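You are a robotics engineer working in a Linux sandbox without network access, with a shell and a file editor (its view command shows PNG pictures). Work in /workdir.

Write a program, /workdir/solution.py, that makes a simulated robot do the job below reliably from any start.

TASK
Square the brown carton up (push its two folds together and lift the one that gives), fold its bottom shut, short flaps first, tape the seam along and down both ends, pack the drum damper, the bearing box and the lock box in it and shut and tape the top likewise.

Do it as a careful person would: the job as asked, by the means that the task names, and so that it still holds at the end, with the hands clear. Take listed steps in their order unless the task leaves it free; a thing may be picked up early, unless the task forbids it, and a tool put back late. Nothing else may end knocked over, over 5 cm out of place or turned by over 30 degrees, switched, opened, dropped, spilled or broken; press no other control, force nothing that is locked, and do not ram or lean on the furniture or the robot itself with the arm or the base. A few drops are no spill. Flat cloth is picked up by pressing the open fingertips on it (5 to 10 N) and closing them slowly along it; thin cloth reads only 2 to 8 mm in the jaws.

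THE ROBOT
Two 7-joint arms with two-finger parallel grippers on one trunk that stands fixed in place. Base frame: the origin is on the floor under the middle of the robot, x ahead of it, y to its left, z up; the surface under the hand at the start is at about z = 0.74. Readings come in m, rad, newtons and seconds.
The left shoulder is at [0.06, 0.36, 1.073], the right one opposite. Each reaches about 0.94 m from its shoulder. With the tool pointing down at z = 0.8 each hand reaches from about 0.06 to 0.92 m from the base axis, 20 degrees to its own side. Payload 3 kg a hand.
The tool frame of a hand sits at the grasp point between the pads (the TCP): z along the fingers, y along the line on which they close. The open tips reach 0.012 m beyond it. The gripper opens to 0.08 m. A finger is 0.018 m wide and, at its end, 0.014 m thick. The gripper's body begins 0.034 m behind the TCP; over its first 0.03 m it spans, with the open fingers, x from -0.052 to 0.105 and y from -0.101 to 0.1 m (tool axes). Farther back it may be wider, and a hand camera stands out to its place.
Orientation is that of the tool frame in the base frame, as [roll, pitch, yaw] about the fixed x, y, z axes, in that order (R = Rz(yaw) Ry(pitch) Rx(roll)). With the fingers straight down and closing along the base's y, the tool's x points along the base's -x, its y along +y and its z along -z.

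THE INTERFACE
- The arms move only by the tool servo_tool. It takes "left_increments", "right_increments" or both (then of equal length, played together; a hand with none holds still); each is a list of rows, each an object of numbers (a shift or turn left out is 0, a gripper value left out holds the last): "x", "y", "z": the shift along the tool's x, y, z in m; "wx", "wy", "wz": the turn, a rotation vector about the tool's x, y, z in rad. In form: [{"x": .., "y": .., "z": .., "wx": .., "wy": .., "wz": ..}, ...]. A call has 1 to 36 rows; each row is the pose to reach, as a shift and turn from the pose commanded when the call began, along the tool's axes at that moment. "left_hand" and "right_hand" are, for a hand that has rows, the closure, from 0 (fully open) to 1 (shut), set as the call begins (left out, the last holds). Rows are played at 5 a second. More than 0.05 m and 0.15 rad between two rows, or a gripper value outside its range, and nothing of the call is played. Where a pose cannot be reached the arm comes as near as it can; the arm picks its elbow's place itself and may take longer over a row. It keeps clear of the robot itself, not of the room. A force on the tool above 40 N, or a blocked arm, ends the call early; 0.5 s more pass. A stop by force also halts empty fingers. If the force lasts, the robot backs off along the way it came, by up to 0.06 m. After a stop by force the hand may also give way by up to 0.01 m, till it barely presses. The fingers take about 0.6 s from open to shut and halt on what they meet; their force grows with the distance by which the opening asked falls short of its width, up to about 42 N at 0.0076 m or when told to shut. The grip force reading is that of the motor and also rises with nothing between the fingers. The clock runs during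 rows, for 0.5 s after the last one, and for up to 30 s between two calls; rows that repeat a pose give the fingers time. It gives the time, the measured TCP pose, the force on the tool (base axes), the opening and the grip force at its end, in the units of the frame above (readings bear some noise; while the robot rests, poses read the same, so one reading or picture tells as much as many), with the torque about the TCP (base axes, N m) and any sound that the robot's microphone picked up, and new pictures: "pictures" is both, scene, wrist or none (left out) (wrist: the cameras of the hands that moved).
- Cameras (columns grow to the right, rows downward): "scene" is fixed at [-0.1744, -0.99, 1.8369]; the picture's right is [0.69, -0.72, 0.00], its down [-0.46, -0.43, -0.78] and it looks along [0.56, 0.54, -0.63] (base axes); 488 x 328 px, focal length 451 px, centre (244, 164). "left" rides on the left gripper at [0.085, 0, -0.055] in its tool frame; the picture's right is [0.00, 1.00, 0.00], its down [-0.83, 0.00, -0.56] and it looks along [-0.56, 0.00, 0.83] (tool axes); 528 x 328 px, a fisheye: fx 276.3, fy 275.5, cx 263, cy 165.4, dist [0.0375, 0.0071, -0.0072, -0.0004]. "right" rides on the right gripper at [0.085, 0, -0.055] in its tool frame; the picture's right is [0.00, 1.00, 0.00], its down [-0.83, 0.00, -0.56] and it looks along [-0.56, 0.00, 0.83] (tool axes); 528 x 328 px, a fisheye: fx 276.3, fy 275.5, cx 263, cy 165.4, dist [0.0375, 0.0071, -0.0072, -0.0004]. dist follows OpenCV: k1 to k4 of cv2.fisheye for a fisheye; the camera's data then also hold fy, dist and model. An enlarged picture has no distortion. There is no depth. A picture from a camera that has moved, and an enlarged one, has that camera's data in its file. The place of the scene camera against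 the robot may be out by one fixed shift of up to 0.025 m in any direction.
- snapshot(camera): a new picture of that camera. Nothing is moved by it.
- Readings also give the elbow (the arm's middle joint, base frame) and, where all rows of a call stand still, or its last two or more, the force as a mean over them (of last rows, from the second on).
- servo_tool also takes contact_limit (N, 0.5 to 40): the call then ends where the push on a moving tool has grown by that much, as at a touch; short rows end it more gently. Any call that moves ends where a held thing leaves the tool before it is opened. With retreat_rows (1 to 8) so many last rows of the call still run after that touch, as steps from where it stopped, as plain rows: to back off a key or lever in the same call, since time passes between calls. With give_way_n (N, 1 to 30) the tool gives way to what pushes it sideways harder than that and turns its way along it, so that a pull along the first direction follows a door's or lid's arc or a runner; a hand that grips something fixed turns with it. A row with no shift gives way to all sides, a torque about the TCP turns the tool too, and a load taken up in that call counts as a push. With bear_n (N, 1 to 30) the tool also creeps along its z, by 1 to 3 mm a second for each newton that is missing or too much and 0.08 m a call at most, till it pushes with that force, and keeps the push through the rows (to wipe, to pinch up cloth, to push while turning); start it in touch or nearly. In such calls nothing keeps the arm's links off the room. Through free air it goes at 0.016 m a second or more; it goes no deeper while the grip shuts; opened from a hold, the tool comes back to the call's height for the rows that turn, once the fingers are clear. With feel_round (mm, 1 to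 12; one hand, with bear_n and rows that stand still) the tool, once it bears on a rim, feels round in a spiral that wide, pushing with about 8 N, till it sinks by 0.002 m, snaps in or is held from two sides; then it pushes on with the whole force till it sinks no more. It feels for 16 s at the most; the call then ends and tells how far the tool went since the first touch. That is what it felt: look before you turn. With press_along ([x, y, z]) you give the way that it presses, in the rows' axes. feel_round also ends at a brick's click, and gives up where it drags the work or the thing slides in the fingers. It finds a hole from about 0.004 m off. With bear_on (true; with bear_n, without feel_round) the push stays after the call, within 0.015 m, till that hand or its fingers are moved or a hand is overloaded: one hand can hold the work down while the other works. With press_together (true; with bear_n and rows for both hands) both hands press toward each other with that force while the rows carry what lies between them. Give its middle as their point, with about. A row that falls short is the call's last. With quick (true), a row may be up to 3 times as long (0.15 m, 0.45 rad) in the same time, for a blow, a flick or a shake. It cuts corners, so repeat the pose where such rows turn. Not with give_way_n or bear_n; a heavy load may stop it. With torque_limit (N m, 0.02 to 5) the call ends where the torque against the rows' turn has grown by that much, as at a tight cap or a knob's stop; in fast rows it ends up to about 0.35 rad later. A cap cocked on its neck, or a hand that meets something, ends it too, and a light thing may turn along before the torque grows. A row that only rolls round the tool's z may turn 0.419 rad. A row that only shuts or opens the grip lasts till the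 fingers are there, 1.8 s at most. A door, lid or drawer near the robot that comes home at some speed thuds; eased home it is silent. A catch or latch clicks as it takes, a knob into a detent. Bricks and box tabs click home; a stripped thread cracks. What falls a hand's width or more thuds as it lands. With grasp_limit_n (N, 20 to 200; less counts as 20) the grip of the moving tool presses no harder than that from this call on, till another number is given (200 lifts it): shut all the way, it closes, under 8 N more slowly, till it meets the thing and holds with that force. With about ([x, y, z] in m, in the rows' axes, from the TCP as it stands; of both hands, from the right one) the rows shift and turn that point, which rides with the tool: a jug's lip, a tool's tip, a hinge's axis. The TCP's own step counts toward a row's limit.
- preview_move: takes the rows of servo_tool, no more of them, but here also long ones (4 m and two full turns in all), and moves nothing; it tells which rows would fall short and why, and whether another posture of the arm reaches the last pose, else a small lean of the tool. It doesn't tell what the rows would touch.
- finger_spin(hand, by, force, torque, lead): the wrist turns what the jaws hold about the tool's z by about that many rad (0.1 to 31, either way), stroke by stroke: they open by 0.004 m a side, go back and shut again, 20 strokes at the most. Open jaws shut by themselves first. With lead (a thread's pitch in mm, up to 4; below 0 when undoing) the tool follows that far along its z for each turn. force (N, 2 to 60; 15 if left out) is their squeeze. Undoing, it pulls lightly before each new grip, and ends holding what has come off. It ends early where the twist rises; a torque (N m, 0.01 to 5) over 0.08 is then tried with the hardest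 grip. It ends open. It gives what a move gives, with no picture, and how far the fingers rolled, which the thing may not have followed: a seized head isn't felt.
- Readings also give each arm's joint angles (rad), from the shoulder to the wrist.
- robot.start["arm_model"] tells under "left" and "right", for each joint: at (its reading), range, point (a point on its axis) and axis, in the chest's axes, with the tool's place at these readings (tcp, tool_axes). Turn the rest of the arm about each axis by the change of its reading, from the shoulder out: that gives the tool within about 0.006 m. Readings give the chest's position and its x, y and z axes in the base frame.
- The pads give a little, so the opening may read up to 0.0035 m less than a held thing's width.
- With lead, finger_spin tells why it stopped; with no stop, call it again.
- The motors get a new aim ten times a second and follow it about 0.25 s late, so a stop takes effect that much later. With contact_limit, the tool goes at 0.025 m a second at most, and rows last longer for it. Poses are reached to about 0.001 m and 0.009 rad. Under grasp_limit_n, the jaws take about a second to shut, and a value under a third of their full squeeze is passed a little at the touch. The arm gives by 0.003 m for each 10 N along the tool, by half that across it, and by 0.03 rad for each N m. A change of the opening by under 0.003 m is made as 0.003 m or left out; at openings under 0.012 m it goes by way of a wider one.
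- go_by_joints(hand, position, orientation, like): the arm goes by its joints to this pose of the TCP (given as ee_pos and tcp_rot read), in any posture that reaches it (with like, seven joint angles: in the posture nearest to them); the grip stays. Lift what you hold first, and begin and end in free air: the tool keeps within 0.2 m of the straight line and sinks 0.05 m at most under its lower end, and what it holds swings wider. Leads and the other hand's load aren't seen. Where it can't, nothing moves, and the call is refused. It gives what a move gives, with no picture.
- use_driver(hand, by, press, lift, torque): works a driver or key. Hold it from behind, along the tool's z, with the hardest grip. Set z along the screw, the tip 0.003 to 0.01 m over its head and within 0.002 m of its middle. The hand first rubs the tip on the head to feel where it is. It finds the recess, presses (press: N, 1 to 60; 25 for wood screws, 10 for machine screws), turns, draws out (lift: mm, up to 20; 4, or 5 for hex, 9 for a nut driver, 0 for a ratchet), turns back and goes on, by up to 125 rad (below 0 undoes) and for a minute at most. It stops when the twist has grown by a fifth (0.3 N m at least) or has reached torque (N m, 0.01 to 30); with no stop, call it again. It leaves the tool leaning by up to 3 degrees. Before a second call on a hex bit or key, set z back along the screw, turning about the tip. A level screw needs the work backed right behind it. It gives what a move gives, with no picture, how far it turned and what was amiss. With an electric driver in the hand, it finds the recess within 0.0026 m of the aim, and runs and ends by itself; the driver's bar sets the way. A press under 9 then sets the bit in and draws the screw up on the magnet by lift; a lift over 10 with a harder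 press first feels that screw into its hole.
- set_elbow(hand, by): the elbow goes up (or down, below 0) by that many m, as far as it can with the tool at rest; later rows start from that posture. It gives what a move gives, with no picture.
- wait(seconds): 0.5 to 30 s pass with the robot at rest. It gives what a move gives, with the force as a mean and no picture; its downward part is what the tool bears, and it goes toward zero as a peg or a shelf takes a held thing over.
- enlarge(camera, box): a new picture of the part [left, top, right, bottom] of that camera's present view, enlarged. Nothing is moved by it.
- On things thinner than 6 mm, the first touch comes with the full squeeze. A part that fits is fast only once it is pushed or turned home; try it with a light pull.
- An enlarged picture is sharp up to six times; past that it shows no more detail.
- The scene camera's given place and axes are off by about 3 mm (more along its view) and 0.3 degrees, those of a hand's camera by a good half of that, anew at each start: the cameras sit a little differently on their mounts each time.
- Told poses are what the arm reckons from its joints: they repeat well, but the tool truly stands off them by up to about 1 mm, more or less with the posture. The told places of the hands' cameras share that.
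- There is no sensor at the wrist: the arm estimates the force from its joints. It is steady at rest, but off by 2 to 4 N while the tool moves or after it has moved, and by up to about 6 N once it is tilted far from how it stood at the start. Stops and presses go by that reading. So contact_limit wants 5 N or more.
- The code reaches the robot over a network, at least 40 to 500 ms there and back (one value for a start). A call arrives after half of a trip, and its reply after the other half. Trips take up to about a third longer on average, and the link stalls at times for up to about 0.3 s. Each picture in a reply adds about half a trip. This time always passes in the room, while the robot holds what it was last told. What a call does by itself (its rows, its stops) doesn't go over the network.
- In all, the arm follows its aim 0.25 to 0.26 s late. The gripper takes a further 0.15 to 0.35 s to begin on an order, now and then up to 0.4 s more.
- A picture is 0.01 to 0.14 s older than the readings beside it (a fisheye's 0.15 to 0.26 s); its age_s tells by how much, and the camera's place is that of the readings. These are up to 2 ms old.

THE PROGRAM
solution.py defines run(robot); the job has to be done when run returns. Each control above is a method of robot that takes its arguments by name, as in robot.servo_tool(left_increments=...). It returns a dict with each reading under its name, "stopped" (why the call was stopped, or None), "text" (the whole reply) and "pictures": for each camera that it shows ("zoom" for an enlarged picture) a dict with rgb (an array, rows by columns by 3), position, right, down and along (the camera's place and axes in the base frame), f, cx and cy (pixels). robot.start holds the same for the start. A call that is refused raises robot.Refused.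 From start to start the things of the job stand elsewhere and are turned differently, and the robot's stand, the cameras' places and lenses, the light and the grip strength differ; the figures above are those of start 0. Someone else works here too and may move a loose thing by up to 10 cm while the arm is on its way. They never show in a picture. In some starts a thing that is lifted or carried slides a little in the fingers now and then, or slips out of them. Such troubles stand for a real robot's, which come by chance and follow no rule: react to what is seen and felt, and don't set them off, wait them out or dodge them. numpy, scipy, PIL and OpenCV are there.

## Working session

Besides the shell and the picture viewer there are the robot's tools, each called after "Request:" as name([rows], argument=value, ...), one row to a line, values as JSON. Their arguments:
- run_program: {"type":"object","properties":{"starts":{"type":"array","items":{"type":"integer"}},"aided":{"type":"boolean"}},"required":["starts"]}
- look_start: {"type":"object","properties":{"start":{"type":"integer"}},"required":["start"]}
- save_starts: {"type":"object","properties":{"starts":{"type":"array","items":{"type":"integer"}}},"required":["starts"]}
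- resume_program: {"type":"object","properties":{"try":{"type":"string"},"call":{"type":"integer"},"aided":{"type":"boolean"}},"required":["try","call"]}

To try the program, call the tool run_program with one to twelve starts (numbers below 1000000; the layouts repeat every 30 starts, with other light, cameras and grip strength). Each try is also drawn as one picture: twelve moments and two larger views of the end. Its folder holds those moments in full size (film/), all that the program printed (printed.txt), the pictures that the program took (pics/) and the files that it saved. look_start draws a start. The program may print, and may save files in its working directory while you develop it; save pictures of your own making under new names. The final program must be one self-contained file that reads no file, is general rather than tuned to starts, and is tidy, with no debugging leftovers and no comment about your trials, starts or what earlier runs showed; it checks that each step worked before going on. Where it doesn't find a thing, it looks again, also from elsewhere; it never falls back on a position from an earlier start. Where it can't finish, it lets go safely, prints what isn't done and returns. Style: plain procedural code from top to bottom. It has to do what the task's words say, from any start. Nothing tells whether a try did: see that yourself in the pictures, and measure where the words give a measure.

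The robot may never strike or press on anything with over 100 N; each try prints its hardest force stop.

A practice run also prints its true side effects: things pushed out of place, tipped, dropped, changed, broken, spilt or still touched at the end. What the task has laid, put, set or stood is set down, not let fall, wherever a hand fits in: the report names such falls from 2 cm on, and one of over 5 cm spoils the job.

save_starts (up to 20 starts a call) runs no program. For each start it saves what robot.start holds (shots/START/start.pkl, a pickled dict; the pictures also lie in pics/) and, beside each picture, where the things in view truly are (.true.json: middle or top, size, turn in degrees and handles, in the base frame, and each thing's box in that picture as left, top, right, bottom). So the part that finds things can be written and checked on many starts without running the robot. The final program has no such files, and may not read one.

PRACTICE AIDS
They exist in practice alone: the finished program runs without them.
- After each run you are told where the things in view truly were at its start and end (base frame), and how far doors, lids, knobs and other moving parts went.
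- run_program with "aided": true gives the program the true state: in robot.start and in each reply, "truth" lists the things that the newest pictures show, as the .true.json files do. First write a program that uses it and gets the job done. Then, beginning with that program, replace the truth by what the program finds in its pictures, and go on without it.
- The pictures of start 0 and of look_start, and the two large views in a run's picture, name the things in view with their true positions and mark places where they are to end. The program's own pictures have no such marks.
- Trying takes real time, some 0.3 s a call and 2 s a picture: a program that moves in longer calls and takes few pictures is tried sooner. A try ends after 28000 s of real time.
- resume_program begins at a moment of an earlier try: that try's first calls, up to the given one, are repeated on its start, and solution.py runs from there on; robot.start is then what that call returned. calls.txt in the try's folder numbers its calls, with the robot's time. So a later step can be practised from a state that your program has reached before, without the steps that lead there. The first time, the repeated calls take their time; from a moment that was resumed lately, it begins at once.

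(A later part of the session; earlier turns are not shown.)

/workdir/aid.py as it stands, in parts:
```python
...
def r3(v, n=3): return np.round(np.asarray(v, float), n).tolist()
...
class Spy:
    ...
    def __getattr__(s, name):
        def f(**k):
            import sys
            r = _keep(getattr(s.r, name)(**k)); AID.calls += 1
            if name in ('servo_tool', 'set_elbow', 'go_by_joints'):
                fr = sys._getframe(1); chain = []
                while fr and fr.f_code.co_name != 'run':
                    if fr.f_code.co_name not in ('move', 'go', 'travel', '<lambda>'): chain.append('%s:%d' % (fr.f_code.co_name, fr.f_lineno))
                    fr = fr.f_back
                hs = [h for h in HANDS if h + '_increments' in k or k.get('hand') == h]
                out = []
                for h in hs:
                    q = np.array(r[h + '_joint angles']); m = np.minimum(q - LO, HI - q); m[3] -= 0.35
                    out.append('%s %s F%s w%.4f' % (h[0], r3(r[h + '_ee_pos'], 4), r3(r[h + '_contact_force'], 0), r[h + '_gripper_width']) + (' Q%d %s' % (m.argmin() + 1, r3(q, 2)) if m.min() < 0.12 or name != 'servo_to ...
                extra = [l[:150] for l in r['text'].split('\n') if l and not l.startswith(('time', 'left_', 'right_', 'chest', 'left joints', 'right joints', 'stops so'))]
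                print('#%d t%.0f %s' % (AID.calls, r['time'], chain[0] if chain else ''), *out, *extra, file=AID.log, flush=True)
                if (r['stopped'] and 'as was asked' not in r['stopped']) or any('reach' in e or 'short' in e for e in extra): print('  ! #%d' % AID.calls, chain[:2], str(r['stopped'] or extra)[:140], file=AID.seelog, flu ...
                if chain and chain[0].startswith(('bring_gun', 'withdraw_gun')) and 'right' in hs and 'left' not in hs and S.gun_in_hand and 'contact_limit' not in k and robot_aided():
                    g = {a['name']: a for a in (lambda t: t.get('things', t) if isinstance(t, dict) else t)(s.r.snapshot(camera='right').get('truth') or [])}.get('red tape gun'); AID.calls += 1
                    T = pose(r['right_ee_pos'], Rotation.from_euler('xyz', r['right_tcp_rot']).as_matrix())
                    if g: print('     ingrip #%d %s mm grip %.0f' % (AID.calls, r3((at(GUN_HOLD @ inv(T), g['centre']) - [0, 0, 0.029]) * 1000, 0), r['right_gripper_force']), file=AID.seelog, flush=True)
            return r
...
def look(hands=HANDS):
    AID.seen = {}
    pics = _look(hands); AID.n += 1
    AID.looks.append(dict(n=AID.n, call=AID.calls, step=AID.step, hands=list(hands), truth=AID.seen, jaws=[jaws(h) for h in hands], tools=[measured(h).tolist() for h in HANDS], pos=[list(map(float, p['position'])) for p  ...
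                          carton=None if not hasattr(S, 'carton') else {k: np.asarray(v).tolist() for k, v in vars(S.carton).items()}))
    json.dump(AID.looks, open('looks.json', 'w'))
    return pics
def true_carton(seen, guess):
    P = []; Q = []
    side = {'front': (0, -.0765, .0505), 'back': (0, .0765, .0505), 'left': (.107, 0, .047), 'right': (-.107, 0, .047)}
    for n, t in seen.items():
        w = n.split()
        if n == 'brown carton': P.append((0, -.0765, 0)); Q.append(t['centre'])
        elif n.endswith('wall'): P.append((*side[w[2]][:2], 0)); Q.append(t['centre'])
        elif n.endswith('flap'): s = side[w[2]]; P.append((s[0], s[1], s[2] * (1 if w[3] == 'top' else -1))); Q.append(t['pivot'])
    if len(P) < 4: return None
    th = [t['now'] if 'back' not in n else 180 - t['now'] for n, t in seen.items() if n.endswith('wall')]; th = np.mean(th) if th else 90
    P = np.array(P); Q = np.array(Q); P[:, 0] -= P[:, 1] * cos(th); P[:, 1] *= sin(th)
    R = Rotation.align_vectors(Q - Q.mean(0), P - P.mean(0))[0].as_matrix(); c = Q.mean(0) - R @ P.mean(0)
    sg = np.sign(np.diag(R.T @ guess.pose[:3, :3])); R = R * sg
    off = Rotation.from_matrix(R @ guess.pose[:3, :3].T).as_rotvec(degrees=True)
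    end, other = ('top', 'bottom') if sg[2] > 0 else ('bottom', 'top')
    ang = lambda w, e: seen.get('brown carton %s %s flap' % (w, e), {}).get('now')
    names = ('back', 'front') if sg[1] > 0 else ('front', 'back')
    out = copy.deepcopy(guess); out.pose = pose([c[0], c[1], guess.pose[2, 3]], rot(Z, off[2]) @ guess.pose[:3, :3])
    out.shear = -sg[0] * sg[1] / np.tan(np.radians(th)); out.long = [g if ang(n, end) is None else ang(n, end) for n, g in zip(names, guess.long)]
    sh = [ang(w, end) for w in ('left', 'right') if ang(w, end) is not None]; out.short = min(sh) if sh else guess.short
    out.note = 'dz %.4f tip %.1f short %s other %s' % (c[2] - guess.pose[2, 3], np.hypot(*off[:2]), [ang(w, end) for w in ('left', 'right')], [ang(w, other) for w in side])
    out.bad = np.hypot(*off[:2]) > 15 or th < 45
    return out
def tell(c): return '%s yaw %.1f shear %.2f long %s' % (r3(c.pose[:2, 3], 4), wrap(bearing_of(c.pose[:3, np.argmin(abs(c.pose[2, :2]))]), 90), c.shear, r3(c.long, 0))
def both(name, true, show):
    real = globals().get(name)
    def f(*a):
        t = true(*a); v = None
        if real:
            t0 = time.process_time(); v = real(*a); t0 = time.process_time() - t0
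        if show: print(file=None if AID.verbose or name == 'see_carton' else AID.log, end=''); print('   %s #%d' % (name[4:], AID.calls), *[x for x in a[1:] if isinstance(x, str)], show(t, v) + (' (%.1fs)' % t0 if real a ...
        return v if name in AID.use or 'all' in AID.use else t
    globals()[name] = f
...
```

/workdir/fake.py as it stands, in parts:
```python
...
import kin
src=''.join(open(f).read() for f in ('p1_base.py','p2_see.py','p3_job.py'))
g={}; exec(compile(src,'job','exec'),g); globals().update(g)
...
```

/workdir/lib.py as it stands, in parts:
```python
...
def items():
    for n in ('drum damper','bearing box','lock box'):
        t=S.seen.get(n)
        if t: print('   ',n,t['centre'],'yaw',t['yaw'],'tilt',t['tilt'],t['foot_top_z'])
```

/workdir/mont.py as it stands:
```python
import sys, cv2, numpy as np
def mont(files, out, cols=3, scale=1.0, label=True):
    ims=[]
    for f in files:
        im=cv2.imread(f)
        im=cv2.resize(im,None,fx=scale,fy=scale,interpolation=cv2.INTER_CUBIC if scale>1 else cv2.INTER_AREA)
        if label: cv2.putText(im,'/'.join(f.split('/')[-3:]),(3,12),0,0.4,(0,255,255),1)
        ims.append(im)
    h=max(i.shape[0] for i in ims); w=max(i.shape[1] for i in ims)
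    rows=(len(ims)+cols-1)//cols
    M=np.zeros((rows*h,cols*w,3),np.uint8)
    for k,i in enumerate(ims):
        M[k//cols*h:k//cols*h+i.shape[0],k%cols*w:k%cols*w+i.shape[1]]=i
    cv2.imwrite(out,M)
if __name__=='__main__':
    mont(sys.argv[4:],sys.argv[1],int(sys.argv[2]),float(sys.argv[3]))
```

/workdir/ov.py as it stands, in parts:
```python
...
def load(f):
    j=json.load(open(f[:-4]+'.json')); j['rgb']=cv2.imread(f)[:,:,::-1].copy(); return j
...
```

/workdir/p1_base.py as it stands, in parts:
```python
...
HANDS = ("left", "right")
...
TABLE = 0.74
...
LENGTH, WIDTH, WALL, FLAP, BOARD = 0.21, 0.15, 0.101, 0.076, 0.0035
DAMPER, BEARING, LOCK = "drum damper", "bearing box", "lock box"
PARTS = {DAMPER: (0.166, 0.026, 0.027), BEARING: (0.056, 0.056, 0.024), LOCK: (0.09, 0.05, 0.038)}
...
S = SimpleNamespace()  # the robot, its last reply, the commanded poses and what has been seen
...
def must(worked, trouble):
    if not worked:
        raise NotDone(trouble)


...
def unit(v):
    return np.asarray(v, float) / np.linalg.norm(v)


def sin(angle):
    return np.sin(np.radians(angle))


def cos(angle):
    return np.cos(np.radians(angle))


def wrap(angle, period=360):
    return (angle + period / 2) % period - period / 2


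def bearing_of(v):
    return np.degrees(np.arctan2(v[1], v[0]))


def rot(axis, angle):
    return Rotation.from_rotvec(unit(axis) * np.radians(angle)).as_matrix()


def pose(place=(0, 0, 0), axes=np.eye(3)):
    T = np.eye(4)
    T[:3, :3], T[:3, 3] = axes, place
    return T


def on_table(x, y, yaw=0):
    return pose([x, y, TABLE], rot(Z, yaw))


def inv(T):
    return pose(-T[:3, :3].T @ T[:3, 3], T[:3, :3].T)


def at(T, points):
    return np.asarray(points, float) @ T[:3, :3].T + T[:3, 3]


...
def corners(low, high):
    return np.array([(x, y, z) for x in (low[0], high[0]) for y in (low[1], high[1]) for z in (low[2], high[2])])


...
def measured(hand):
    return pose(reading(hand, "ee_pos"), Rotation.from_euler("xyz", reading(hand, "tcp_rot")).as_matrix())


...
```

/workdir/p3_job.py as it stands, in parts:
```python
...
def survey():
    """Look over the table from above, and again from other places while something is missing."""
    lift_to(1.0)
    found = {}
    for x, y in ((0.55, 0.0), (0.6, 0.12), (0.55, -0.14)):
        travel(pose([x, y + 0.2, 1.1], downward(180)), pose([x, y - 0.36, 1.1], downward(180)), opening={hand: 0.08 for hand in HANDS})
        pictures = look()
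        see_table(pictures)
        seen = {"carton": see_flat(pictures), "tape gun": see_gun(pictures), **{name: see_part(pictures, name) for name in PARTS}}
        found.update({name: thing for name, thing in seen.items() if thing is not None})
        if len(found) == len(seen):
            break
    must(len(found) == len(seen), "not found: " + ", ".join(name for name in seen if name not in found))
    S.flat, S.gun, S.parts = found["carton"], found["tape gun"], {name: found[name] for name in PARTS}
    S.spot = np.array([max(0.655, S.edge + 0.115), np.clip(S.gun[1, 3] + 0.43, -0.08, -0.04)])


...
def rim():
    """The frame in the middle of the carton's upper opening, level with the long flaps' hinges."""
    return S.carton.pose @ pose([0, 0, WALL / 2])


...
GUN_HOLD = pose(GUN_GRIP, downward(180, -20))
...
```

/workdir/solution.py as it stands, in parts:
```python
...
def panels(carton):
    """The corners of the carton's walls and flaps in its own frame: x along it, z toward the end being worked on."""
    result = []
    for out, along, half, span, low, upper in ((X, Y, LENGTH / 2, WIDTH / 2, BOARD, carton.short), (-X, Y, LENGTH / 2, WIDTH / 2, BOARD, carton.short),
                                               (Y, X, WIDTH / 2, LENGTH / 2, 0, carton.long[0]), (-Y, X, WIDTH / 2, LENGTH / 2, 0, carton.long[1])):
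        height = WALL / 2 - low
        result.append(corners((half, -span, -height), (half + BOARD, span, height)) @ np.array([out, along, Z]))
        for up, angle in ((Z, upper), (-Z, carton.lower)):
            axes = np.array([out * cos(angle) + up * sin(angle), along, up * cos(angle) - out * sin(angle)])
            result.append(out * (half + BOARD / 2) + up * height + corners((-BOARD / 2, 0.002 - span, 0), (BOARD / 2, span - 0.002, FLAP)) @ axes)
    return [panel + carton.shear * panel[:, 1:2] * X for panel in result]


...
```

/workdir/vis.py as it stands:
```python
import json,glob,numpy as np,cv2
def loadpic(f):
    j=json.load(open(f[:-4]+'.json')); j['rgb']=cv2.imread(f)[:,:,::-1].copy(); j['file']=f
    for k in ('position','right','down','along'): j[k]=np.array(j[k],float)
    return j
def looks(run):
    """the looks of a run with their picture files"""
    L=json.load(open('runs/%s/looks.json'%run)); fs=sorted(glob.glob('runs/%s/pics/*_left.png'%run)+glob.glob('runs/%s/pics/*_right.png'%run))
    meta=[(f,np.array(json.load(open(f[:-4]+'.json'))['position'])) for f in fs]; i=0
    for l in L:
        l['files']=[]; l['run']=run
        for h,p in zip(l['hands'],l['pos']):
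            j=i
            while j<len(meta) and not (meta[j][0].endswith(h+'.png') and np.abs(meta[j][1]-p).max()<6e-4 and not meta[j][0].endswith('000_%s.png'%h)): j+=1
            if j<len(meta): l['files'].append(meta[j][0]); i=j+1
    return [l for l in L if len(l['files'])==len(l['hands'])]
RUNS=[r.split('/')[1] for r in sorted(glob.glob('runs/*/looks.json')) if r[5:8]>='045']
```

```bash
cd /workdir && cat > p2_see.py <<'E'
# ---------------------------------------------------------------- seeing

# A hand's camera in the tool frame: its place and the way it looks.
CAMERA_PLACE, CAMERA_VIEW = np.array([0.085, 0, -0.055]), np.array([-0.56, 0, 0.83])
KEY_COLOUR = {DAMPER: "red", BEARING: "blue", LOCK: "yellow"}


def plane(xs, ys, z):
    return np.stack(np.broadcast_arrays(np.reshape(xs, (-1, 1)), np.reshape(ys, (1, -1)), z), axis=-1)


def sample(picture, points):
    """A fisheye picture's tones at a grid of points; NaN where they are out of view or behind the open fingers."""
    x, y, z = np.moveaxis((points - picture["position"]) @ np.array([picture["right"], picture["down"], picture["along"]]).T, -1, 0)
    angle = np.arctan2(np.hypot(x, y), z)
    scale = angle * np.polyval([*picture["dist"][::-1], 1], angle ** 2) / (np.hypot(x, y) + 1e-9)
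    right, down = np.float32(x * scale), np.float32(y * scale)
    tones = cv2.remap(picture["tones"], np.float32(picture["cx"] - 0.5 + picture["f"] * right), np.float32(picture["cy"] - 0.5 + picture["fy"] * down),
                      cv2.INTER_LINEAR, borderValue=(np.nan,) * 3)
    tones[(down > 0.21) & (abs(right) > 0.32) & (abs(right) < 0.36 + 0.85 * down) | (down > 0.55) | (angle > 1.2)] = np.nan
    return tones


def rays(picture, pixels):
    """The directions, in the base frame, in which a fisheye picture sees the pixels (column, row)."""
    lens = np.array([[picture["f"], 0, picture["cx"] - 0.5], [0, picture["fy"], picture["cy"] - 0.5], [0, 0, 1]])
    flat = cv2.fisheye.undistortPoints(np.asarray(pixels, float).reshape(-1, 1, 2), lens, np.array(picture["dist"], float))[:, 0]
    return flat @ np.array([picture["right"], picture["down"]]) + picture["along"]


def with_tones(picture):
    """Add the logarithms of red / green, green / blue and brightness, each against that of the grey table."""
    red, green, blue = np.moveaxis(np.log(cv2.GaussianBlur(np.float32(picture["rgb"]), (0, 0), 0.6) + 3), -1, 0)
    picture["tones"] = np.dstack([red - green, green - blue, green])
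    table = sample(picture, plane(np.arange(0.58, 0.87, 0.01), np.arange(-0.7, 0.4, 0.01), TABLE)).reshape(-1, 3)
    table = table[np.abs(table[:, :2]).max(axis=1) < 0.17]
    picture["tones"] -= np.median(table if len(table) else np.zeros((1, 3)), axis=0).astype(np.float32)
    return picture


def look(hands=HANDS):
    S.reply = S.robot.wait(seconds=0.5)
    return [with_tones(S.robot.snapshot(camera=hand)["pictures"][hand]) for hand in hands]


def evidence(tones, colour):
    """From 1 where the tones surely are of that colour to -1 where they are not; 0 where nothing is seen."""
    warm, yellow, bright = np.moveaxis(tones, -1, 0)
    margins = {"card": [yellow - 0.17, warm - 0.06, 0.6 - warm, 1.0 - yellow],
               "tape": [yellow - 0.52, warm - 0.28, 0.62 - warm],
               "red": [warm - 0.42, warm - yellow - 0.15],
               "gun": [warm - 0.25, warm + yellow - 0.5],
               "blue": [-yellow - 0.2, -warm - 0.13],
               "yellow": [yellow - 0.7, 0.4 - warm],
               "table": [0.09 - np.hypot(warm, yellow), (0.5 - abs(bright)) / 2],
               "part": [np.maximum(np.maximum(abs(yellow) - 0.2, warm - 0.3), (bright - 0.5) / 2)]}[colour]
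    return np.float32(np.nan_to_num(np.clip(np.min(margins, axis=0) / 0.08, -1, 1)))


def spots(pictures, colour, height, least):
    """Where the patches of a colour with at least so many pixels lie if they are at that height, the largest first."""
    found = []
    for picture in pictures:
        _, _, stats, middles = cv2.connectedComponentsWithStats(np.uint8(evidence(picture["tones"], colour) > 0))
        for area, middle in zip(stats[1:, cv2.CC_STAT_AREA], middles[1:]):
            ray = rays(picture, middle)[0] if area >= least else Z
            if ray[2] < 0:
                found.append((area, picture["position"] + ray * (height - picture["position"][2]) / ray[2]))
    return [place for _, place in sorted(found, key=lambda entry: -entry[0])]


def fit(pictures, middle, radius, model, starts, steps):
    """Move a model near middle till its outline covers its colours best in the pictures.

    The model turns values into convex pieces for each colour. Returns the values, their score and
    a quality up to 1 that tells how well the first colour fills its outline and ends at it.
    """
    views = []
    for picture in pictures:
        along, distance = unit(middle - picture["position"]), np.linalg.norm(middle - picture["position"])
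        right = unit(np.cross(picture["down"], along))
        axes = np.array([right, np.cross(along, right), along])
        reach = np.tan(np.arcsin(min(radius / distance, 0.72)))
        half = int(min(550 * reach, 210))
        tones = sample(picture, picture["position"] + plane(*[np.linspace(-reach, reach, 2 * half + 1)] * 2, 1.0)[..., [1, 0, 2]] @ axes)
        views.append(SimpleNamespace(place=picture["position"], axes=axes, focal=half / reach, half=half, seen=~np.isnan(tones[..., 0]),
                                     area=(reach / half) ** 2, maps={colour: evidence(tones, colour) for colour in model(starts[0])}))

    def outline(view, pieces):
        mask = np.zeros(view.seen.shape, np.uint8)
        for piece in pieces:
            local = (piece - view.place) @ view.axes.T
            cv2.fillConvexPoly(mask, cv2.convexHull(np.int32(16 * (view.focal * local[:, :2] / local[:, 2:] + view.half) + 0.5)), 1, shift=4)
        return mask

    def score(values):
        masks = [(view, colour, outline(view, pieces)) for colour, pieces in model(values).items() for view in views]
        return sum(cv2.mean(view.maps[colour], mask)[0] * cv2.countNonZero(mask) * view.area for view, colour, mask in masks)

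    best = max(np.array(starts, float), key=score)
    top = score(best)
    for scale in (1, 0.5, 0.25, 0.12, 0.06, 0.03):
        for _ in range(12):
            before = top
            for step in np.diag(steps)[np.array(steps) > 0] * scale:
                for trial in (best + step, best - step):
                    gain = score(trial) - top
                    if gain > 0.0002 * abs(top):
                        best, top = trial, top + gain
                        break
            if top == before:
                break
    (colour, pieces), inside, around, whole = next(iter(model(best).items())), [], [], 0
    for view in views:
        mask = outline(view, pieces)
        inside += list(view.maps[colour][view.seen & (mask > 0)] > 0)
        around += list(view.maps[colour][view.seen & (cv2.dilate(mask, np.ones((17, 17))) > mask)] < 0)
        whole = max(whole, np.sum(view.seen & (mask > 0)) / max(mask.sum(), 1))
    return best, top, min(np.mean(inside), np.mean(around)) if whole > 0.5 and around else 0.0


def find(pictures, places, radius, model, period, enough):
    """Fit a model that lies on the table at one of the places, turned any way. Returns the best pose and its score."""
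    def placed(values):
        return {colour: [at(on_table(*values), piece) for piece in pieces] for colour, pieces in model.items()}

    fits, tried = [(None, 0)], []
    for x, y, z in places:
        if 0.42 < x < 1.02 and -0.85 < y < 0.55 and len(tried) < 4 and all(np.hypot(x - a, y - b) > radius / 4 for a, b in tried):
            tried.append((x, y))
            starts = [(x + back * cos(yaw), y + back * sin(yaw), yaw) for yaw in range(0, period, 15) for back in (0, radius / 3)]
            values, score, quality = fit(pictures, np.array([x, y, z]), radius, placed, starts, (radius / 10, radius / 10, 10))
            if quality > enough:
                fits.append((on_table(*values), score * quality))
    return max(fits, key=lambda entry: entry[1])


def cylinder(start, end, radius):
    axis = unit(np.subtract(end, start))
    side = unit(np.cross(axis, Y))
    ring = np.array([radius * (side * cos(a) + np.cross(axis, side) * sin(a)) for a in range(0, 360, 20)])
    return np.vstack([ring + start, ring + end])


def see_table(pictures):
    """Measure where the table's front and left edges are."""
    xs, ys = np.arange(0.4, 0.86, 0.005), np.arange(-0.7, 0.7, 0.005)
    bare = np.uint8(np.any([evidence(sample(picture, plane(xs, ys, TABLE)), "table") > 0 for picture in pictures], axis=0))
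    _, labels, stats, _ = cv2.connectedComponentsWithStats(cv2.morphologyEx(bare, cv2.MORPH_OPEN, np.ones((5, 5))))
    must(len(stats) > 1, "the table is not to be seen")
    bare = labels == 1 + np.argmax(stats[1:, cv2.CC_STAT_AREA])
    S.edge = np.percentile(xs[np.argmax(bare[:, bare.any(axis=0)], axis=0)], 35)
    S.left_edge = np.median(ys[-1 - np.argmax(bare[bare.any(axis=1), ::-1], axis=1)])


def is_table(points):
    return points[:, 0].min() > S.edge and points[:, 1].max() < S.left_edge


def see_flat(pictures):
    """The pose of the flat carton's middle, with y toward its left fold."""
    half = np.array([WALL / 2 + FLAP, (LENGTH + WIDTH + BOARD) / 2])
    T = find(pictures, spots(pictures, "card", TABLE, 3000), 0.3, {"card": [corners((*-half, 0), (*half, 2.4 * BOARD))]}, 180, 0.8)[0]
    return T if T is None else on_table(*T[:2, 3], wrap(bearing_of(T[:3, 0]), 180))


def see_gun(pictures):
    """The pose of the tape gun, if it lies with the red hub of its roll up."""
    handle, hub = corners((-0.152, -0.025, 0.016), (-0.027, -0.005, 0.043)), cylinder((0.035, 0.009, 0.053), (0.035, 0.009, 0.057), 0.036)
    model = {"gun": [handle, cylinder((0.035, 0.009, 0.005), (0.035, 0.009, 0.053), 0.054)], "red": [handle, hub]}
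    return find(pictures, spots(pictures, "red", TABLE + 0.04, 150), 0.26, model, 360, 0.7)[0]


def see_part(pictures, name, near=None):
    """A part's pose and its size as it lies; the damper's x points toward its rod."""
    length, width, height = PARTS[name]
    places = spots(pictures, KEY_COLOUR[name], TABLE + height / 2, 15)
    if name == DAMPER:
        body, rod, ring = (cylinder((a, 0, 0.0135), (b, 0, 0.0135), r) for a, b, r in ((-0.06, 0.016, 0.013), (0.016, 0.06, 0.004), (0, 0.016, 0.0135)))
        eyes = [cylinder((x, 0, 0.008), (x, 0, 0.019), 0.011) for x in (-0.072, 0.072)]
        found = [(*find(pictures, places, 0.13, {"part": [body, rod, *eyes], "red": [ring]}, 360, 0.55), PARTS[name])]
    else:
        found = []
        for size in dict.fromkeys([(length, width, height), (length, height, width), (width, height, length)]):
            box = corners((-size[0] / 2, -size[1] / 2, 0), (size[0] / 2, size[1] / 2, size[2]))
            T, score = find(pictures, places, 0.1, {"part": [box]}, 180, 0.65)
            found.append((T, score * (1.04 if size == PARTS[name] else 1), size))
    T, _, size = max(found, key=lambda entry: entry[1])
    if T is None:
        return None
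    if name != DAMPER and near is not None:
        yaw = bearing_of(near.pose[:3, 0])
        T = on_table(*T[:2, 3], yaw + wrap(bearing_of(T[:3, 0]) - yaw, 90 if size[0] == size[1] else 180))
    return SimpleNamespace(name=name, size=size, pose=T)


def panels(carton):
    """The corners of the carton's walls and flaps in its own frame: x along it, z toward the end being worked on."""
    result = []
    for out, along, half, span, low, upper in ((X, Y, LENGTH / 2, WIDTH / 2, BOARD, carton.short), (-X, Y, LENGTH / 2, WIDTH / 2, BOARD, carton.short),
                                               (Y, X, WIDTH / 2, LENGTH / 2, 0, carton.long[0]), (-Y, X, WIDTH / 2, LENGTH / 2, 0, carton.long[1])):
        height = WALL / 2 - low
        result.append(corners((half, -span, -height), (half + BOARD, span, height)) @ np.array([out, along, Z]))
        for up, angle in ((Z, upper), (-Z, carton.lower)):
            axes = np.array([out * cos(angle) + up * sin(angle), along, up * cos(angle) - out * sin(angle)])
            result.append(out * (half + BOARD / 2) + up * height + corners((-BOARD / 2, 0.002 - span, 0), (BOARD / 2, span - 0.002, FLAP)) @ axes)
    return [panel + carton.shear * panel[:, 1:2] * X for panel in result]


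def see_carton(pictures, guess):
    """The squared carton, lying on the same side as the guess: its pose, its shear and, if it stands, its upper flaps."""
    def carton(values):
        x, y, turn, shear, short, *long = values
        return SimpleNamespace(pose=pose(guess.pose[:3, 3] + [x, y, 0], rot(Z, turn) @ guess.pose[:3, :3]), shear=shear, short=short, long=long, lower=guess.lower)

    def model(values):
        seen = carton(values)
        return {"card": list(at(seen.pose, panels(seen)))}

    flap = 32 * (guess.pose[2, 2] > 0.9)
    values = [0, 0, 0, guess.shear, guess.short, *guess.long]
    values = fit(pictures, guess.pose[:3, 3], 0.28, model, [values], (0.02, 0.02, 8, 0, 0, 0, 0))[0]
    values, _, quality = fit(pictures, carton(values).pose[:3, 3], 0.21, model, [values], (0.008, 0.008, 4, 0.1, flap, flap, flap))
    return carton(values) if quality > 0.75 else None


def see_inside(pictures, name):
    """Whether the part's colour shows through the carton's opening."""
    opening = S.carton.pose @ pose([0, 0, WALL / 2])
    places = spots(pictures, KEY_COLOUR[name], opening[2, 3], 12)
    return any(np.all(np.abs(at(inv(opening), place)[:2]) < (LENGTH / 2, WIDTH / 2)) for place in places)


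def see_tape(pictures):
    """Whether tape lies on both sides of the seam from end to end."""
    points = at(S.carton.pose, plane(np.linspace(-0.1, 0.1, 41), (-0.012, 0.012), WALL / 2 + BOARD))
    return np.any([evidence(sample(picture, points), "tape") > 0 for picture in pictures], axis=0).mean() > 0.95


def see_slide(picture):
    """How far the held gun has slid toward its nose. At 0 its red handle still runs out of the top of the picture."""
    middle = round(picture["cx"])
    red, green, blue = np.median(picture["rgb"][:, middle - 10:middle + 10], axis=1).T
    is_handle = (red > 1.5 * np.maximum(green, blue) + 3) | (np.maximum(green, blue) < 14)
    first = int(np.argmax(np.convolve(np.r_[is_handle, np.ones(20)], np.ones(20), "valid") > 17))
    if first < 5:
        return 0.0
    gun = measured("right") @ inv(GUN_HOLD)
    camera, ray = at(inv(gun), picture["position"]), rays(picture, [middle, first])[0] @ gun[:3, :3]
    return float(min(camera[0] + ray[0] * (0.012 - camera[2]) / ray[2] + 0.1535, 0.12))


E
cat > ev.py <<'E'
"""offline vision check: python3 ev.py WHAT [runs...]"""
import sys,time,copy
from vis import *
exec(''.join(open(f).read() for f in ('p1_base.py','p2_see.py','p3_job.py')))
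a=open('aid.py').read(); exec(a[a.index('def true_carton'):a.index('def both')]); r3=lambda v,n=3: np.round(np.asarray(v,float),n).tolist()
Q=[]; _fit=fit
def fit(*a): r=_fit(*a); Q.append(round(float(r[2]),2)); return r
what=sys.argv[1]; runs=[r for r in RUNS if len(sys.argv)<3 or any(k in r for k in sys.argv[2:])]
def cases():
    for run in runs:
        for l in looks(run): yield l
    if len(sys.argv)<3 or '031' in sys.argv[2:]:
        for d in sorted(glob.glob('runs/031_start*')):
            t=json.load(open(d+'/truth.json')); t=t.get('things',t) if isinstance(t,dict) else t
            yield dict(run=d[5:],call=1,step='finding',files=sorted(glob.glob(d+'/pics/001_[lr]*.png')),truth={x['name']:x for x in (t if isinstance(t,list) else t.values())},carton=None,hands=['left','right'])
E_=[]
def report(l,tag,T,V,period,lim,t0):
    if V is None or T is None:
        if (V is None)!=(T is None): print(l['run'],l['files'][0][-13:],tag,'true',T is not None and r3(T[:2,3]),'seen',V is not None and r3(V[:2,3]),Q)
        return
    e=[*((V-T)[:2,3]*1000),wrap(bearing_of(V[:3,0])-bearing_of(T[:3,0]),period)]; E_.append([*e,max(Q),time.process_time()-t0])
    if np.hypot(*e[:2])>lim or abs(e[2])>lim: print(l['run'],l['files'][0][-13:],tag,r3(T[:2,3]),'err',r3(e,1),Q)
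for l in cases():
    k=l['step'][:6]; t=l['truth']; two=len(l['files'])==2; P=lambda:[with_tones(loadpic(f)) for f in l['files']]; Q.clear(); t0=time.process_time()
    if what=='table' and k=='findin': see_table(P()); print(l['run'],r3([S.edge,S.left_edge]),end='; ')
    if what=='flat' and (k=='findin' or k=='squari' and not l['carton']):
        c=t.get('brown carton'); 
        if c: report(l,'flat',on_table(*c['centre'][:2],c['yaw']+90)@pose([0,-0.075,0]),see_flat(P()),360,3,t0)
    if what in('gun','gunfar') and (k=='findin' and what=='gunfar' or what=='gun' and k=='taping' and not two and l.get('jaws',[1])[0]>0.07):
        g=t.get('red tape gun'); report(l,'gun',g and on_table(*g['centre'][:2],g['yaw']),see_gun(P()),360,3 if what=='gun' else 8,t0)
    if what[:4] in('damp','bear','lock') and ((k=='findin') if what.endswith('far') else k in('cleari','packin') and not two):
        n={'damp':DAMPER,'bear':BEARING,'lock':LOCK}[what[:4]]; g=t.get(n); p=P()
        if not g: continue
        c=np.array(g['centre'])-p[0]['position']
        if not two and c@p[0]['along']/np.linalg.norm(c)<0.97: continue
        v=see_part(p,n)
        if v and v.size!=PARTS[n]: print(l['run'],l['files'][0][-13:],'size',v.size,g['tilt'],Q)
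        report(l,n,on_table(*g['centre'][:2],g['yaw']),v and v.pose,90 if n==BEARING else 180,8 if two else 3,t0)
        if v and n==DAMPER and v.pose[0,0]<0: print('   reversed',l['run'],l['files'][0][-13:])
    if what in('carton','moved') and l['carton'] and two and np.abs(np.array(l['pos'])[:,2]-1.14).max()<0.03 and l['pos'][0][1]<0.25 and l['pos'][0][0]>0.58:
        g=SimpleNamespace(**l['carton']); g.pose=np.array(g.pose); tr=true_carton(t,g)
        if tr is None or tr.bad: v=see_carton(P(),g); print(l['run'],l['files'][0][-13:],'no carton; seen',v and tell(v),Q); continue
        if 'packin' in k and l['call']%3: continue
        if what=='moved':
            rs=np.random.RandomState(l['call']); a_=rs.uniform(0,360); g.pose=pose(g.pose[:3,3]+[0.1*cos(a_),0.1*sin(a_),0],rot(Z,rs.uniform(-20,20))@g.pose[:3,:3])
        v=see_carton(P(),g)
        if v is None: print(l['run'],l['files'][0][-13:],k,'NOT SEEN',Q); continue
        e=[*((v.pose-tr.pose)[:2,3]*1000),Rotation.from_matrix(v.pose[:3,:3]@tr.pose[:3,:3].T).as_rotvec(degrees=True)[2],(v.shear-tr.shear)*100,v.short-tr.short,*np.subtract(v.long,tr.long)]
        E_.append([*e,Q[-1],time.process_time()-t0])
        if np.hypot(*e[:2])>3 or abs(e[2])>2 or abs(e[3])>6 or max(map(abs,e[4:]))>12: print(l['run'],l['files'][0][-13:],k,r3(e,1),Q[-1],r3([tr.short,*tr.long],0))
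    if what=='inside' and k=='packin' and two and l['carton']:
        g=SimpleNamespace(**l['carton']); g.pose=np.array(g.pose); S.carton=g; p=P()
        for n in PARTS:
            tr=n in t and bool(np.all(np.abs(at(inv(rim()),t[n]['centre']))<(0.1,0.075,0.1))); v=see_inside(p,n); E_.append([tr,v])
            if tr!=v: print(l['run'],l['files'][0][-13:],l['step'],n,tr,v)
    if what=='tape' and k=='taping' and two and l['carton']:
        g=SimpleNamespace(**l['carton']); g.pose=np.array(g.pose); p=P(); S.carton=see_carton(p,g); print(l['run'][2:],l['files'][0][-12:-9],S.carton and see_tape(p),end='; ')
if E_: np.set_printoptions(precision=2,suppress=True,linewidth=170); E_=np.array(E_,float); print(what,len(E_),'mean',E_.mean(0),'sd',E_.std(0),'\n   min',E_.min(0),'max',E_.max(0))
E
python3 ev.py table; echo; python3 ev.py flat 2>&1 | tail -20
```

```text
045_start0 [0.54, 0.485]; 045_start10 [0.54, 0.485]; 045_start12 [0.54, 0.485]; 045_start3 [0.587, 0.485]; 047_start1 [0.535, 0.485]; 047_start12 [0.54, 0.485]; 047_start2 [0.545, 0.48]; 047_start4 [0.545, 0.485]; 048_start1 [0.535, 0.485]; 048_start4 [0.545, 0.485]; 048_start5 [0.54, 0.485]; 048_start7 [0.54, 0.48]; 031_start0 [0.54, 0.485]; 031_start1 [0.535, 0.485]; 031_start10 [0.54, 0.485]; 031_start11 [0.54, 0.485]; 031_start12 [0.54, 0.485]; 031_start2 [0.545, 0.48]; 031_start4 [0.545, 0.485]; 031_start5 [0.54, 0.485]; 031_start6 [0.54, 0.485]; 031_start7 [0.54, 0.48]; 031_start8 [0.54, 0.485]; 031_start9 [0.54, 0.48]; 
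047_start12 /075_left.png flat [0.66, -0.154] err [-0.2, -4.6, -0.6] [0.96, 0.96]
047_start2 /004_left.png flat [0.684, -0.203] err [3.4, -2.0, 1.2] [0.97]
047_start2 /048_left.png flat [0.662, -0.157] err [25.1, -47.5, 11.2] [0.96, 0.96]
047_start2 /061_left.png flat [0.663, -0.15] err [1.1, -9.5, 0.3] [0.95, 0.96]
047_start4 /003_left.png flat [0.676, -0.242] err [4.3, -0.8, 1.5] [0.95]
047_start4 /027_left.png flat [0.66, -0.155] err [18.1, -89.5, -15.4] [0.95]
047_start4 /039_left.png flat [0.66, -0.154] err [3.6, -1.7, 0.2] [0.96, 0.96]
048_start1 /060_left.png flat [0.666, -0.155] err [33.1, -89.9, -30.9] [0.97]
048_start1 /073_left.png flat [0.666, -0.155] err [-2.2, 2.1, 0.0] [0.96, 0.97]
048_start4 /003_left.png flat [0.676, -0.242] err [4.3, -0.8, 1.5] [0.95]
048_start4 /027_left.png flat [0.66, -0.155] err [18.9, -89.6, -14.8] [0.96]
048_start5 /043_left.png flat [0.661, -0.156] err [47.3, -80.6, 5.3] [0.94]
048_start7 /059_left.png flat [0.663, -0.156] err [9.8, -91.3, -19.0] [0.98]
048_start7 /072_left.png flat [0.663, -0.154] err [0.6, -3.7, 0.4] [0.96, 0.96]
031_start12 /001_left.png flat [0.743, -0.247] err [3.4, -0.2, -0.1] [0.97]
031_start2 /001_left.png flat [0.684, -0.203] err [3.5, -2.8, 1.2] [0.97]
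031_start4 /001_left.png flat [0.676, -0.242] err [4.9, 0.2, 1.2] [0.95]
031_start8 /001_left.png flat [0.71, -0.247] err [1.1, 3.8, 0.5] [0.95]
flat 48 mean [ 10.04 -17.57  -1.46   0.96   0.08] sd [20.4  32.97  7.56  0.01  0.02] 
   min [ -2.25 -96.02 -30.9    0.92   0.06] max [84.68  3.81 11.2   0.98  0.13]
```

```bash
cd /workdir && ls runs/048_start7/pics | head -8; ls runs/048_start7; sed -i 's/truth=AID.seen, jaws/truth=copy.deepcopy(AID.seen), jaws/' aid.py; head -22 runs/048_start7/seen.txt | cut -c1-140; head -8 runs/045_start3/seen.txt; python3 mont.py v/a.png 2 1 runs/045_start3/pics/00[2-5]_{left,right}.png 2>/dev/null || ls runs/045_start3/pics | head
```

```text
000_left.json
000_left.png
000_right.json
000_right.png
000_scene.json
000_scene.png
003_left.json
003_left.png
calls.txt
film
film.png
looks.json
moves.txt
pics
printed.txt
seen.txt
solution.py
states.json
== finding the things #0 t0
   flat #4 ([0.673, -0.245], -20) | None
   gun #8 ([0.863, -0.554], -16) | None
   part #8 drum damper ([0.707, 0.069], -24) | None
   part #8 bearing box ([0.623, 0.184], -77) | None
   part #8 lock box ([0.796, 0.163], -8) | None
== clearing a place to work on #8 t6
   part #12 drum damper ([0.707, 0.069], -24) | None
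   part #24 lock box ([0.796, 0.163], -8) | None
   part #36 bearing box ([0.623, 0.184], -77) | None
== squaring the carton up #44 t73
   flat #49 ([0.673, -0.245], -20) | None
   flat #59 ([0.663, -0.156], -1) | None
   carton #76 [0.6644, -0.0782] yaw -0.8 shear -0.01 long [0.0, 0.0] dz 0.0002 tip 0.0 short [0.0, 0.1] other [0.1, 0.0, 0.0, -0.0]
== standing it bottom up #76 t134
   carton #87 [0.65, -0.079] yaw -0.5 shear -0.01 long [0.0, 0.0] dz -0.0002 tip 0.0 short [0.0, 0.1] other [0.5, 0.7, 0.0, -0.0]
== folding the bottom shut #87 t152
   carton #96 [0.6495, -0.078] yaw -0.2 shear 0.01 long [0.0, 0.0] dz -0.0002 tip 0.0 short [64.1, 65.2] other [1.0, 0.5, 0.0, -0.0]
   carton #106 [0.659, -0.0795] yaw 0.4 shear 0.03 long [0.0, -0.0] dz -0.0002 tip 0.0 short [64.0, 65.1] other [1.1, 0.5, 0.0, -0.0]
== taping the bottom #123 t222
   gun #128 ([0.863, -0.554], -16) | None
     ingrip #133 [-1.0, 1.0, -1.0] mm grip 43
== finding the things #0 t0
   flat #4 ([0.679, -0.22], 5) | None
   gun #8 ([0.836, -0.54], 24) | None
   part #8 drum damper ([0.797, 0.063], 2) | None
   part #8 bearing box ([0.716, 0.176], -51) | None
   part #8 lock box ([0.905, 0.147], -16) | None
== clearing a place to work on #8 t10
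   part #12 drum damper ([0.797, 0.063], 2) | None
```

```bash
cd /workdir && python3 - <<'E'
s=open('vis.py').read()
s=s.replace("    return [l for l in L","""    txt=open('runs/%s/seen.txt'%run).read().split('\\n')
    for n,l in enumerate(L):
        nxt=L[n+1]['call'] if n+1<len(L) else 1e9; l['true']={}
        for line in txt:
            m=re.match(r'   (flat|gun|part|carton|inside) #(\\d+) (drum damper|bearing box|lock box)? ?(.*)',line)
            if m and l['call']<=int(m[2])<nxt:
                body=m[4].split(' | ')[0]; nums=[float(x) for x in re.findall(r'-?\\d+\\.?\\d*',body.replace('None','nan'))]
                key=m[3] if m[1]=='part' else m[1]
                if m[1]=='inside': l['true'][key]=(m[3],body.startswith('True'))
                elif body.startswith('None'): l['true'][key]=None
                elif m[1]=='carton': sh=re.search(r'short \\[(.*?)\\]',body)[1].split(','); sh=[float(x) for x in sh if 'None' not in x]; l['true'][key]=nums[:6]+[min(sh) if sh else None]
                else: l['true'][key]=nums[-6:-3] if 'err' in body and 0 else nums[:3]
    return [l for l in L""").replace("import json,","import re,json,")
open('vis.py','w').write(s)
s=open('ev.py').read()
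s=s.replace("truth={x['name']:x for x in (t if isinstance(t,list) else t.values())},","true=conv({x['name']:x for x in (t if isinstance(t,list) else t.values())}),")
s=s.replace("def cases():","""def conv(t):
    o={n:[*t[n]['centre'][:2],t[n]['yaw']] for n in PARTS if n in t}
    if 'red tape gun' in t: o['gun']=[*t['red tape gun']['centre'][:2],t['red tape gun']['yaw']]
    c=t.get('brown carton')
    if c: T=on_table(*c['centre'][:2],c['yaw']+90)@pose([0,-0.075,0]); o['flat']=[*T[:2,3],c['yaw']+90]
    return o
def cases():""")
s=s.replace("t=l['truth']; two","t=l['true']; two")
s=s.replace("""        c=t.get('brown carton'); 
        if c: report(l,'flat',on_table(*c['centre'][:2],c['yaw']+90)@pose([0,-0.075,0]),""","""        c=t.get('flat'); 
        if c: report(l,'flat',on_table(*c),""")
s=s.replace("""k=='taping' and not two and l.get('jaws',[1])[0]>0.07):
        g=t.get('red tape gun'); report(l,'gun',g and on_table(*g['centre'][:2],g['yaw'])""","""k=='taping' and 'gun' in t):
        g=t.get('gun'); report(l,'gun',g and on_table(*g)""")
s=s.replace("""        c=np.array(g['centre'])-p[0]['position']
        if not two and c@p[0]['along']/np.linalg.norm(c)<0.97: continue
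""","").replace("v.size,g['tilt'],Q","v.size,Q").replace("on_table(*g['centre'][:2],g['yaw']),v and v.pose","on_table(*g),v and v.pose")
s=s.replace("l['carton'] and two and np.abs(np.array(l['pos'])[:,2]-1.14).max()<0.03 and l['pos'][0][1]<0.25 and l['pos'][0][0]>0.58:","'carton' in t:")
s=s.replace("""tr=true_carton(t,g)
        if tr is None or tr.bad: v=""","""c=t['carton']
        if c:
            tr=copy.deepcopy(g); y0=bearing_of(g.pose[:3,np.argmin(abs(g.pose[2,:2]))]); tr.pose=pose([*c[:2],g.pose[2,3]],rot(Z,wrap(c[2]-y0,90))@g.pose[:3,:3]); tr.shear=c[3]; tr.long=c[4:6]; tr.short=g.short if c[6] is None else c[6]
        if not c: v=""")
s=s.replace("""    if what=='inside' and k=='packin' and two and l['carton']:""","""    if what=='inside' and 'inside' in t:""")
s=s.replace("""tr=n in t and bool(np.all(np.abs(at(inv(rim()),t[n]['centre']))<(0.1,0.075,0.1))); v=""","""i,j=list(PARTS).index(n),list(PARTS).index(t['inside'][0]); tr=i<j or i==j and t['inside'][1]; v=""")
open('ev.py','w').write(s)
E
for w in flat gun gunfar; do python3 ev.py $w 2>&1 | tail -14 | cut -c1-150; done
```

```text
047_start4 /003_left.png flat [0.676, -0.242] err [3.9, -1.2, 1.5] [0.95]
047_start4 /027_left.png flat [0.676, -0.242] err [2.4, -2.5, 0.6] [0.95]
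047_start4 /039_left.png flat [0.66, -0.155] err [3.9, -0.7, 0.2] [0.96, 0.96]
048_start1 /073_left.png flat [0.666, -0.155] err [-2.2, 2.1, 0.0] [0.96, 0.97]
048_start4 /003_left.png flat [0.676, -0.242] err [3.8, -1.2, 1.5] [0.95]
048_start4 /027_left.png flat [0.676, -0.242] err [3.2, -2.6, 1.2] [0.96]
048_start4 /039_left.png flat [0.66, -0.155] err [4.3, 0.0, 0.3] [0.96, 0.96]
048_start7 /003_left.png flat [0.673, -0.245] err [2.4, -2.5, 0.3] [0.96]
031_start12 /001_left.png flat [0.743, -0.247] err [3.4, -0.2, -0.1] [0.97]
031_start2 /001_left.png flat [0.684, -0.203] err [3.5, -2.8, 1.2] [0.97]
031_start4 /001_left.png flat [0.676, -0.242] err [4.9, 0.2, 1.2] [0.95]
031_start8 /001_left.png flat [0.71, -0.247] err [1.1, 3.8, 0.5] [0.95]
flat 48 mean [ 1.17 -0.51  0.37  0.96  0.09] sd [1.84 2.08 0.57 0.01 0.02] 
   min [-2.25 -5.62 -0.7   0.92  0.07] max [4.93 3.81 1.5  0.98 0.14]
047_start4 337_right.png gun [0.755, -0.53] err [4.8, -1.8, 1.5] [0.86, 0.88]
047_start4 340_right.png gun [0.755, -0.53] err [4.1, -2.3, 1.1] [0.86, 0.88]
048_start4 126_right.png gun [0.785, -0.529] err [5.7, -0.7, 1.4] [0.87, 0.84]
048_start4 174_right.png gun [0.787, -0.529] err [4.9, -1.1, 1.1] [0.87, 0.87]
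048_start4 302_right.png gun [0.787, -0.529] err [5.2, -0.9, 1.1] [0.87, 0.88]
048_start4 346_right.png gun [0.787, -0.53] err [4.3, -0.8, 1.1] [0.86, 0.87]
048_start5 165_right.png gun true [0.982, -0.176] seen False [0.0]
048_start5 169_right.png gun true [0.982, -0.176] seen False [0.6]
048_start7 156_right.png gun [0.863, -0.554] err [1.6, -3.3, 0.7] [0.88, 0.84]
048_start7 203_right.png gun [0.863, -0.553] err [2.1, -4.2, 0.7] [0.88, 0.84]
048_start7 370_right.png gun [0.863, -0.553] err [1.3, -3.5, 1.0] [0.88, 0.84]
048_start7 414_right.png gun [0.863, -0.553] err [1.2, -3.4, 1.0] [0.88, 0.84]
gun 39 mean [ 2.34 -0.51  0.81  0.89  0.1 ] sd [1.95 1.56 0.41 0.02 0.01] 
   min [-1.78 -4.19  0.    0.85  0.09] max [5.78 1.55 1.7  0.95 0.16]
031_start0 /001_left.png gun true False seen [0.834, -0.577] [0.85, 0.74, 0.03]
031_start11 /001_left.png gun true False seen [0.82, -0.488] [0.87, 0.89]
031_start12 /001_left.png gun true False seen [0.775, -0.563] [0.95, 0.88]
031_start2 /001_left.png gun true False seen [0.785, -0.556] [0.97, 0.9]
031_start7 /001_left.png gun true False seen [0.865, -0.558] [0.94, 0.87]
031_start8 /001_left.png gun true False seen [0.771, -0.547] [0.92, 0.85]
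031_start9 /001_left.png gun true False seen [0.792, -0.541] [0.97, 0.9]
gunfar 17 mean [ 2.2  -0.51  1.01  0.91  0.16] sd [2.37 2.06 0.41 0.04 0.03] 
   min [-1.26 -5.39  0.1   0.85  0.15] max [6.63 2.18 1.6  0.97 0.27]
```

```bash
cd /workdir && for w in damp bear lock dampfar bearfar lockfar; do python3 ev.py $w 2>&1 | tail -9| cut -c1-150; done
```

```text
045_start3 /014_left.png drum damper [0.797, 0.063] err [-6.3, -1.9, 1.1] [0.75]
045_start3 /247_left.png drum damper [0.725, 0.31] err [-6.3, -0.3, 0.3] [0.77]
047_start12 /014_left.png drum damper [0.674, 0.031] err [-4.2, 1.2, -0.5] [0.58]
047_start12 /266_left.png drum damper [0.725, 0.31] err [-4.3, 1.7, 0.0] [0.66]
047_start4 /011_left.png drum damper [0.747, 0.044] err [-2.6, 2.0, 0.0] [0.8]
048_start4 /221_left.png drum damper [0.726, 0.311] err [-3.1, 0.1, 0.9] [0.78]
048_start5 /011_left.png drum damper [0.727, 0.02] err [-3.4, -0.3, 0.0] [0.74]
damp 22 mean [-2.96 -0.06  0.11  0.74  0.06] sd [1.37 1.33 0.47 0.06 0.01] 
   min [-6.31 -2.01 -0.5   0.58  0.05] max [-1.17  2.31  1.1   0.8   0.11]
045_start12 /046_left.png bearing box [0.631, 0.163] err [-2.7, 1.8, 0.3] [0.92, 0.52]
045_start3 /048_left.png bearing box [0.716, 0.176] err [-2.8, -2.0, 0.7] [0.89, 0.49]
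045_start3 /266_left.png bearing box [0.785, 0.19] err [-4.3, -0.3, 0.9] [0.86, 0.47]
bear 20 mean [-0.58  0.42  0.28  0.89  0.05] sd [1.56 1.16 0.52 0.02 0.01] 
   min [-4.31 -1.99 -0.7   0.85  0.05] max [1.29 1.85 1.6  0.93 0.1 ]
045_start3 /287_left.png lock box [0.726, 0.4] err [-3.1, 0.1, 0.4] [0.71, 0.46, 0.35]
047_start1 /044_left.png lock box [0.84, 0.207] err [-3.6, -1.3, -2.5] [0.83, 0.77, 0.82]
047_start1 /305_left.png lock box [0.646, 0.139] err [-4.0, -1.3, -0.7] [0.66, 0.44, 0.53]
048_start1 /044_left.png lock box [0.84, 0.207] err [-6.0, -0.4, -1.2] [0.84, 0.78, 0.82]
lock 26 mean [-0.42 -0.08 -0.02  0.78  0.07] sd [2.02 1.4  0.83 0.07 0.01] 
   min [-6.05 -2.24 -2.5   0.66  0.04] max [2.06 2.2  1.8  0.88 0.12]
dampfar 24 mean [1.9  0.52 0.86 0.72 0.15] sd [2.6  1.67 1.1  0.04 0.01] 
   min [-3.85 -2.47 -1.3   0.64  0.13] max [5.81 4.66 4.1  0.78 0.2 ]
bearfar 24 mean [-0.49  0.89  0.13  0.94  0.06] sd [2.31 1.58 0.73 0.03 0.02] 
   min [-4.59 -1.78 -1.6   0.87  0.04] max [2.68 4.07 1.2  0.96 0.13]
lockfar 24 mean [-1.35  0.42 -1.07  0.82  0.14] sd [2.6  1.71 2.23 0.03 0.02] 
   min [-6.11 -2.35 -4.5   0.76  0.1 ] max [4.07 4.25 3.   0.87 0.17]
```

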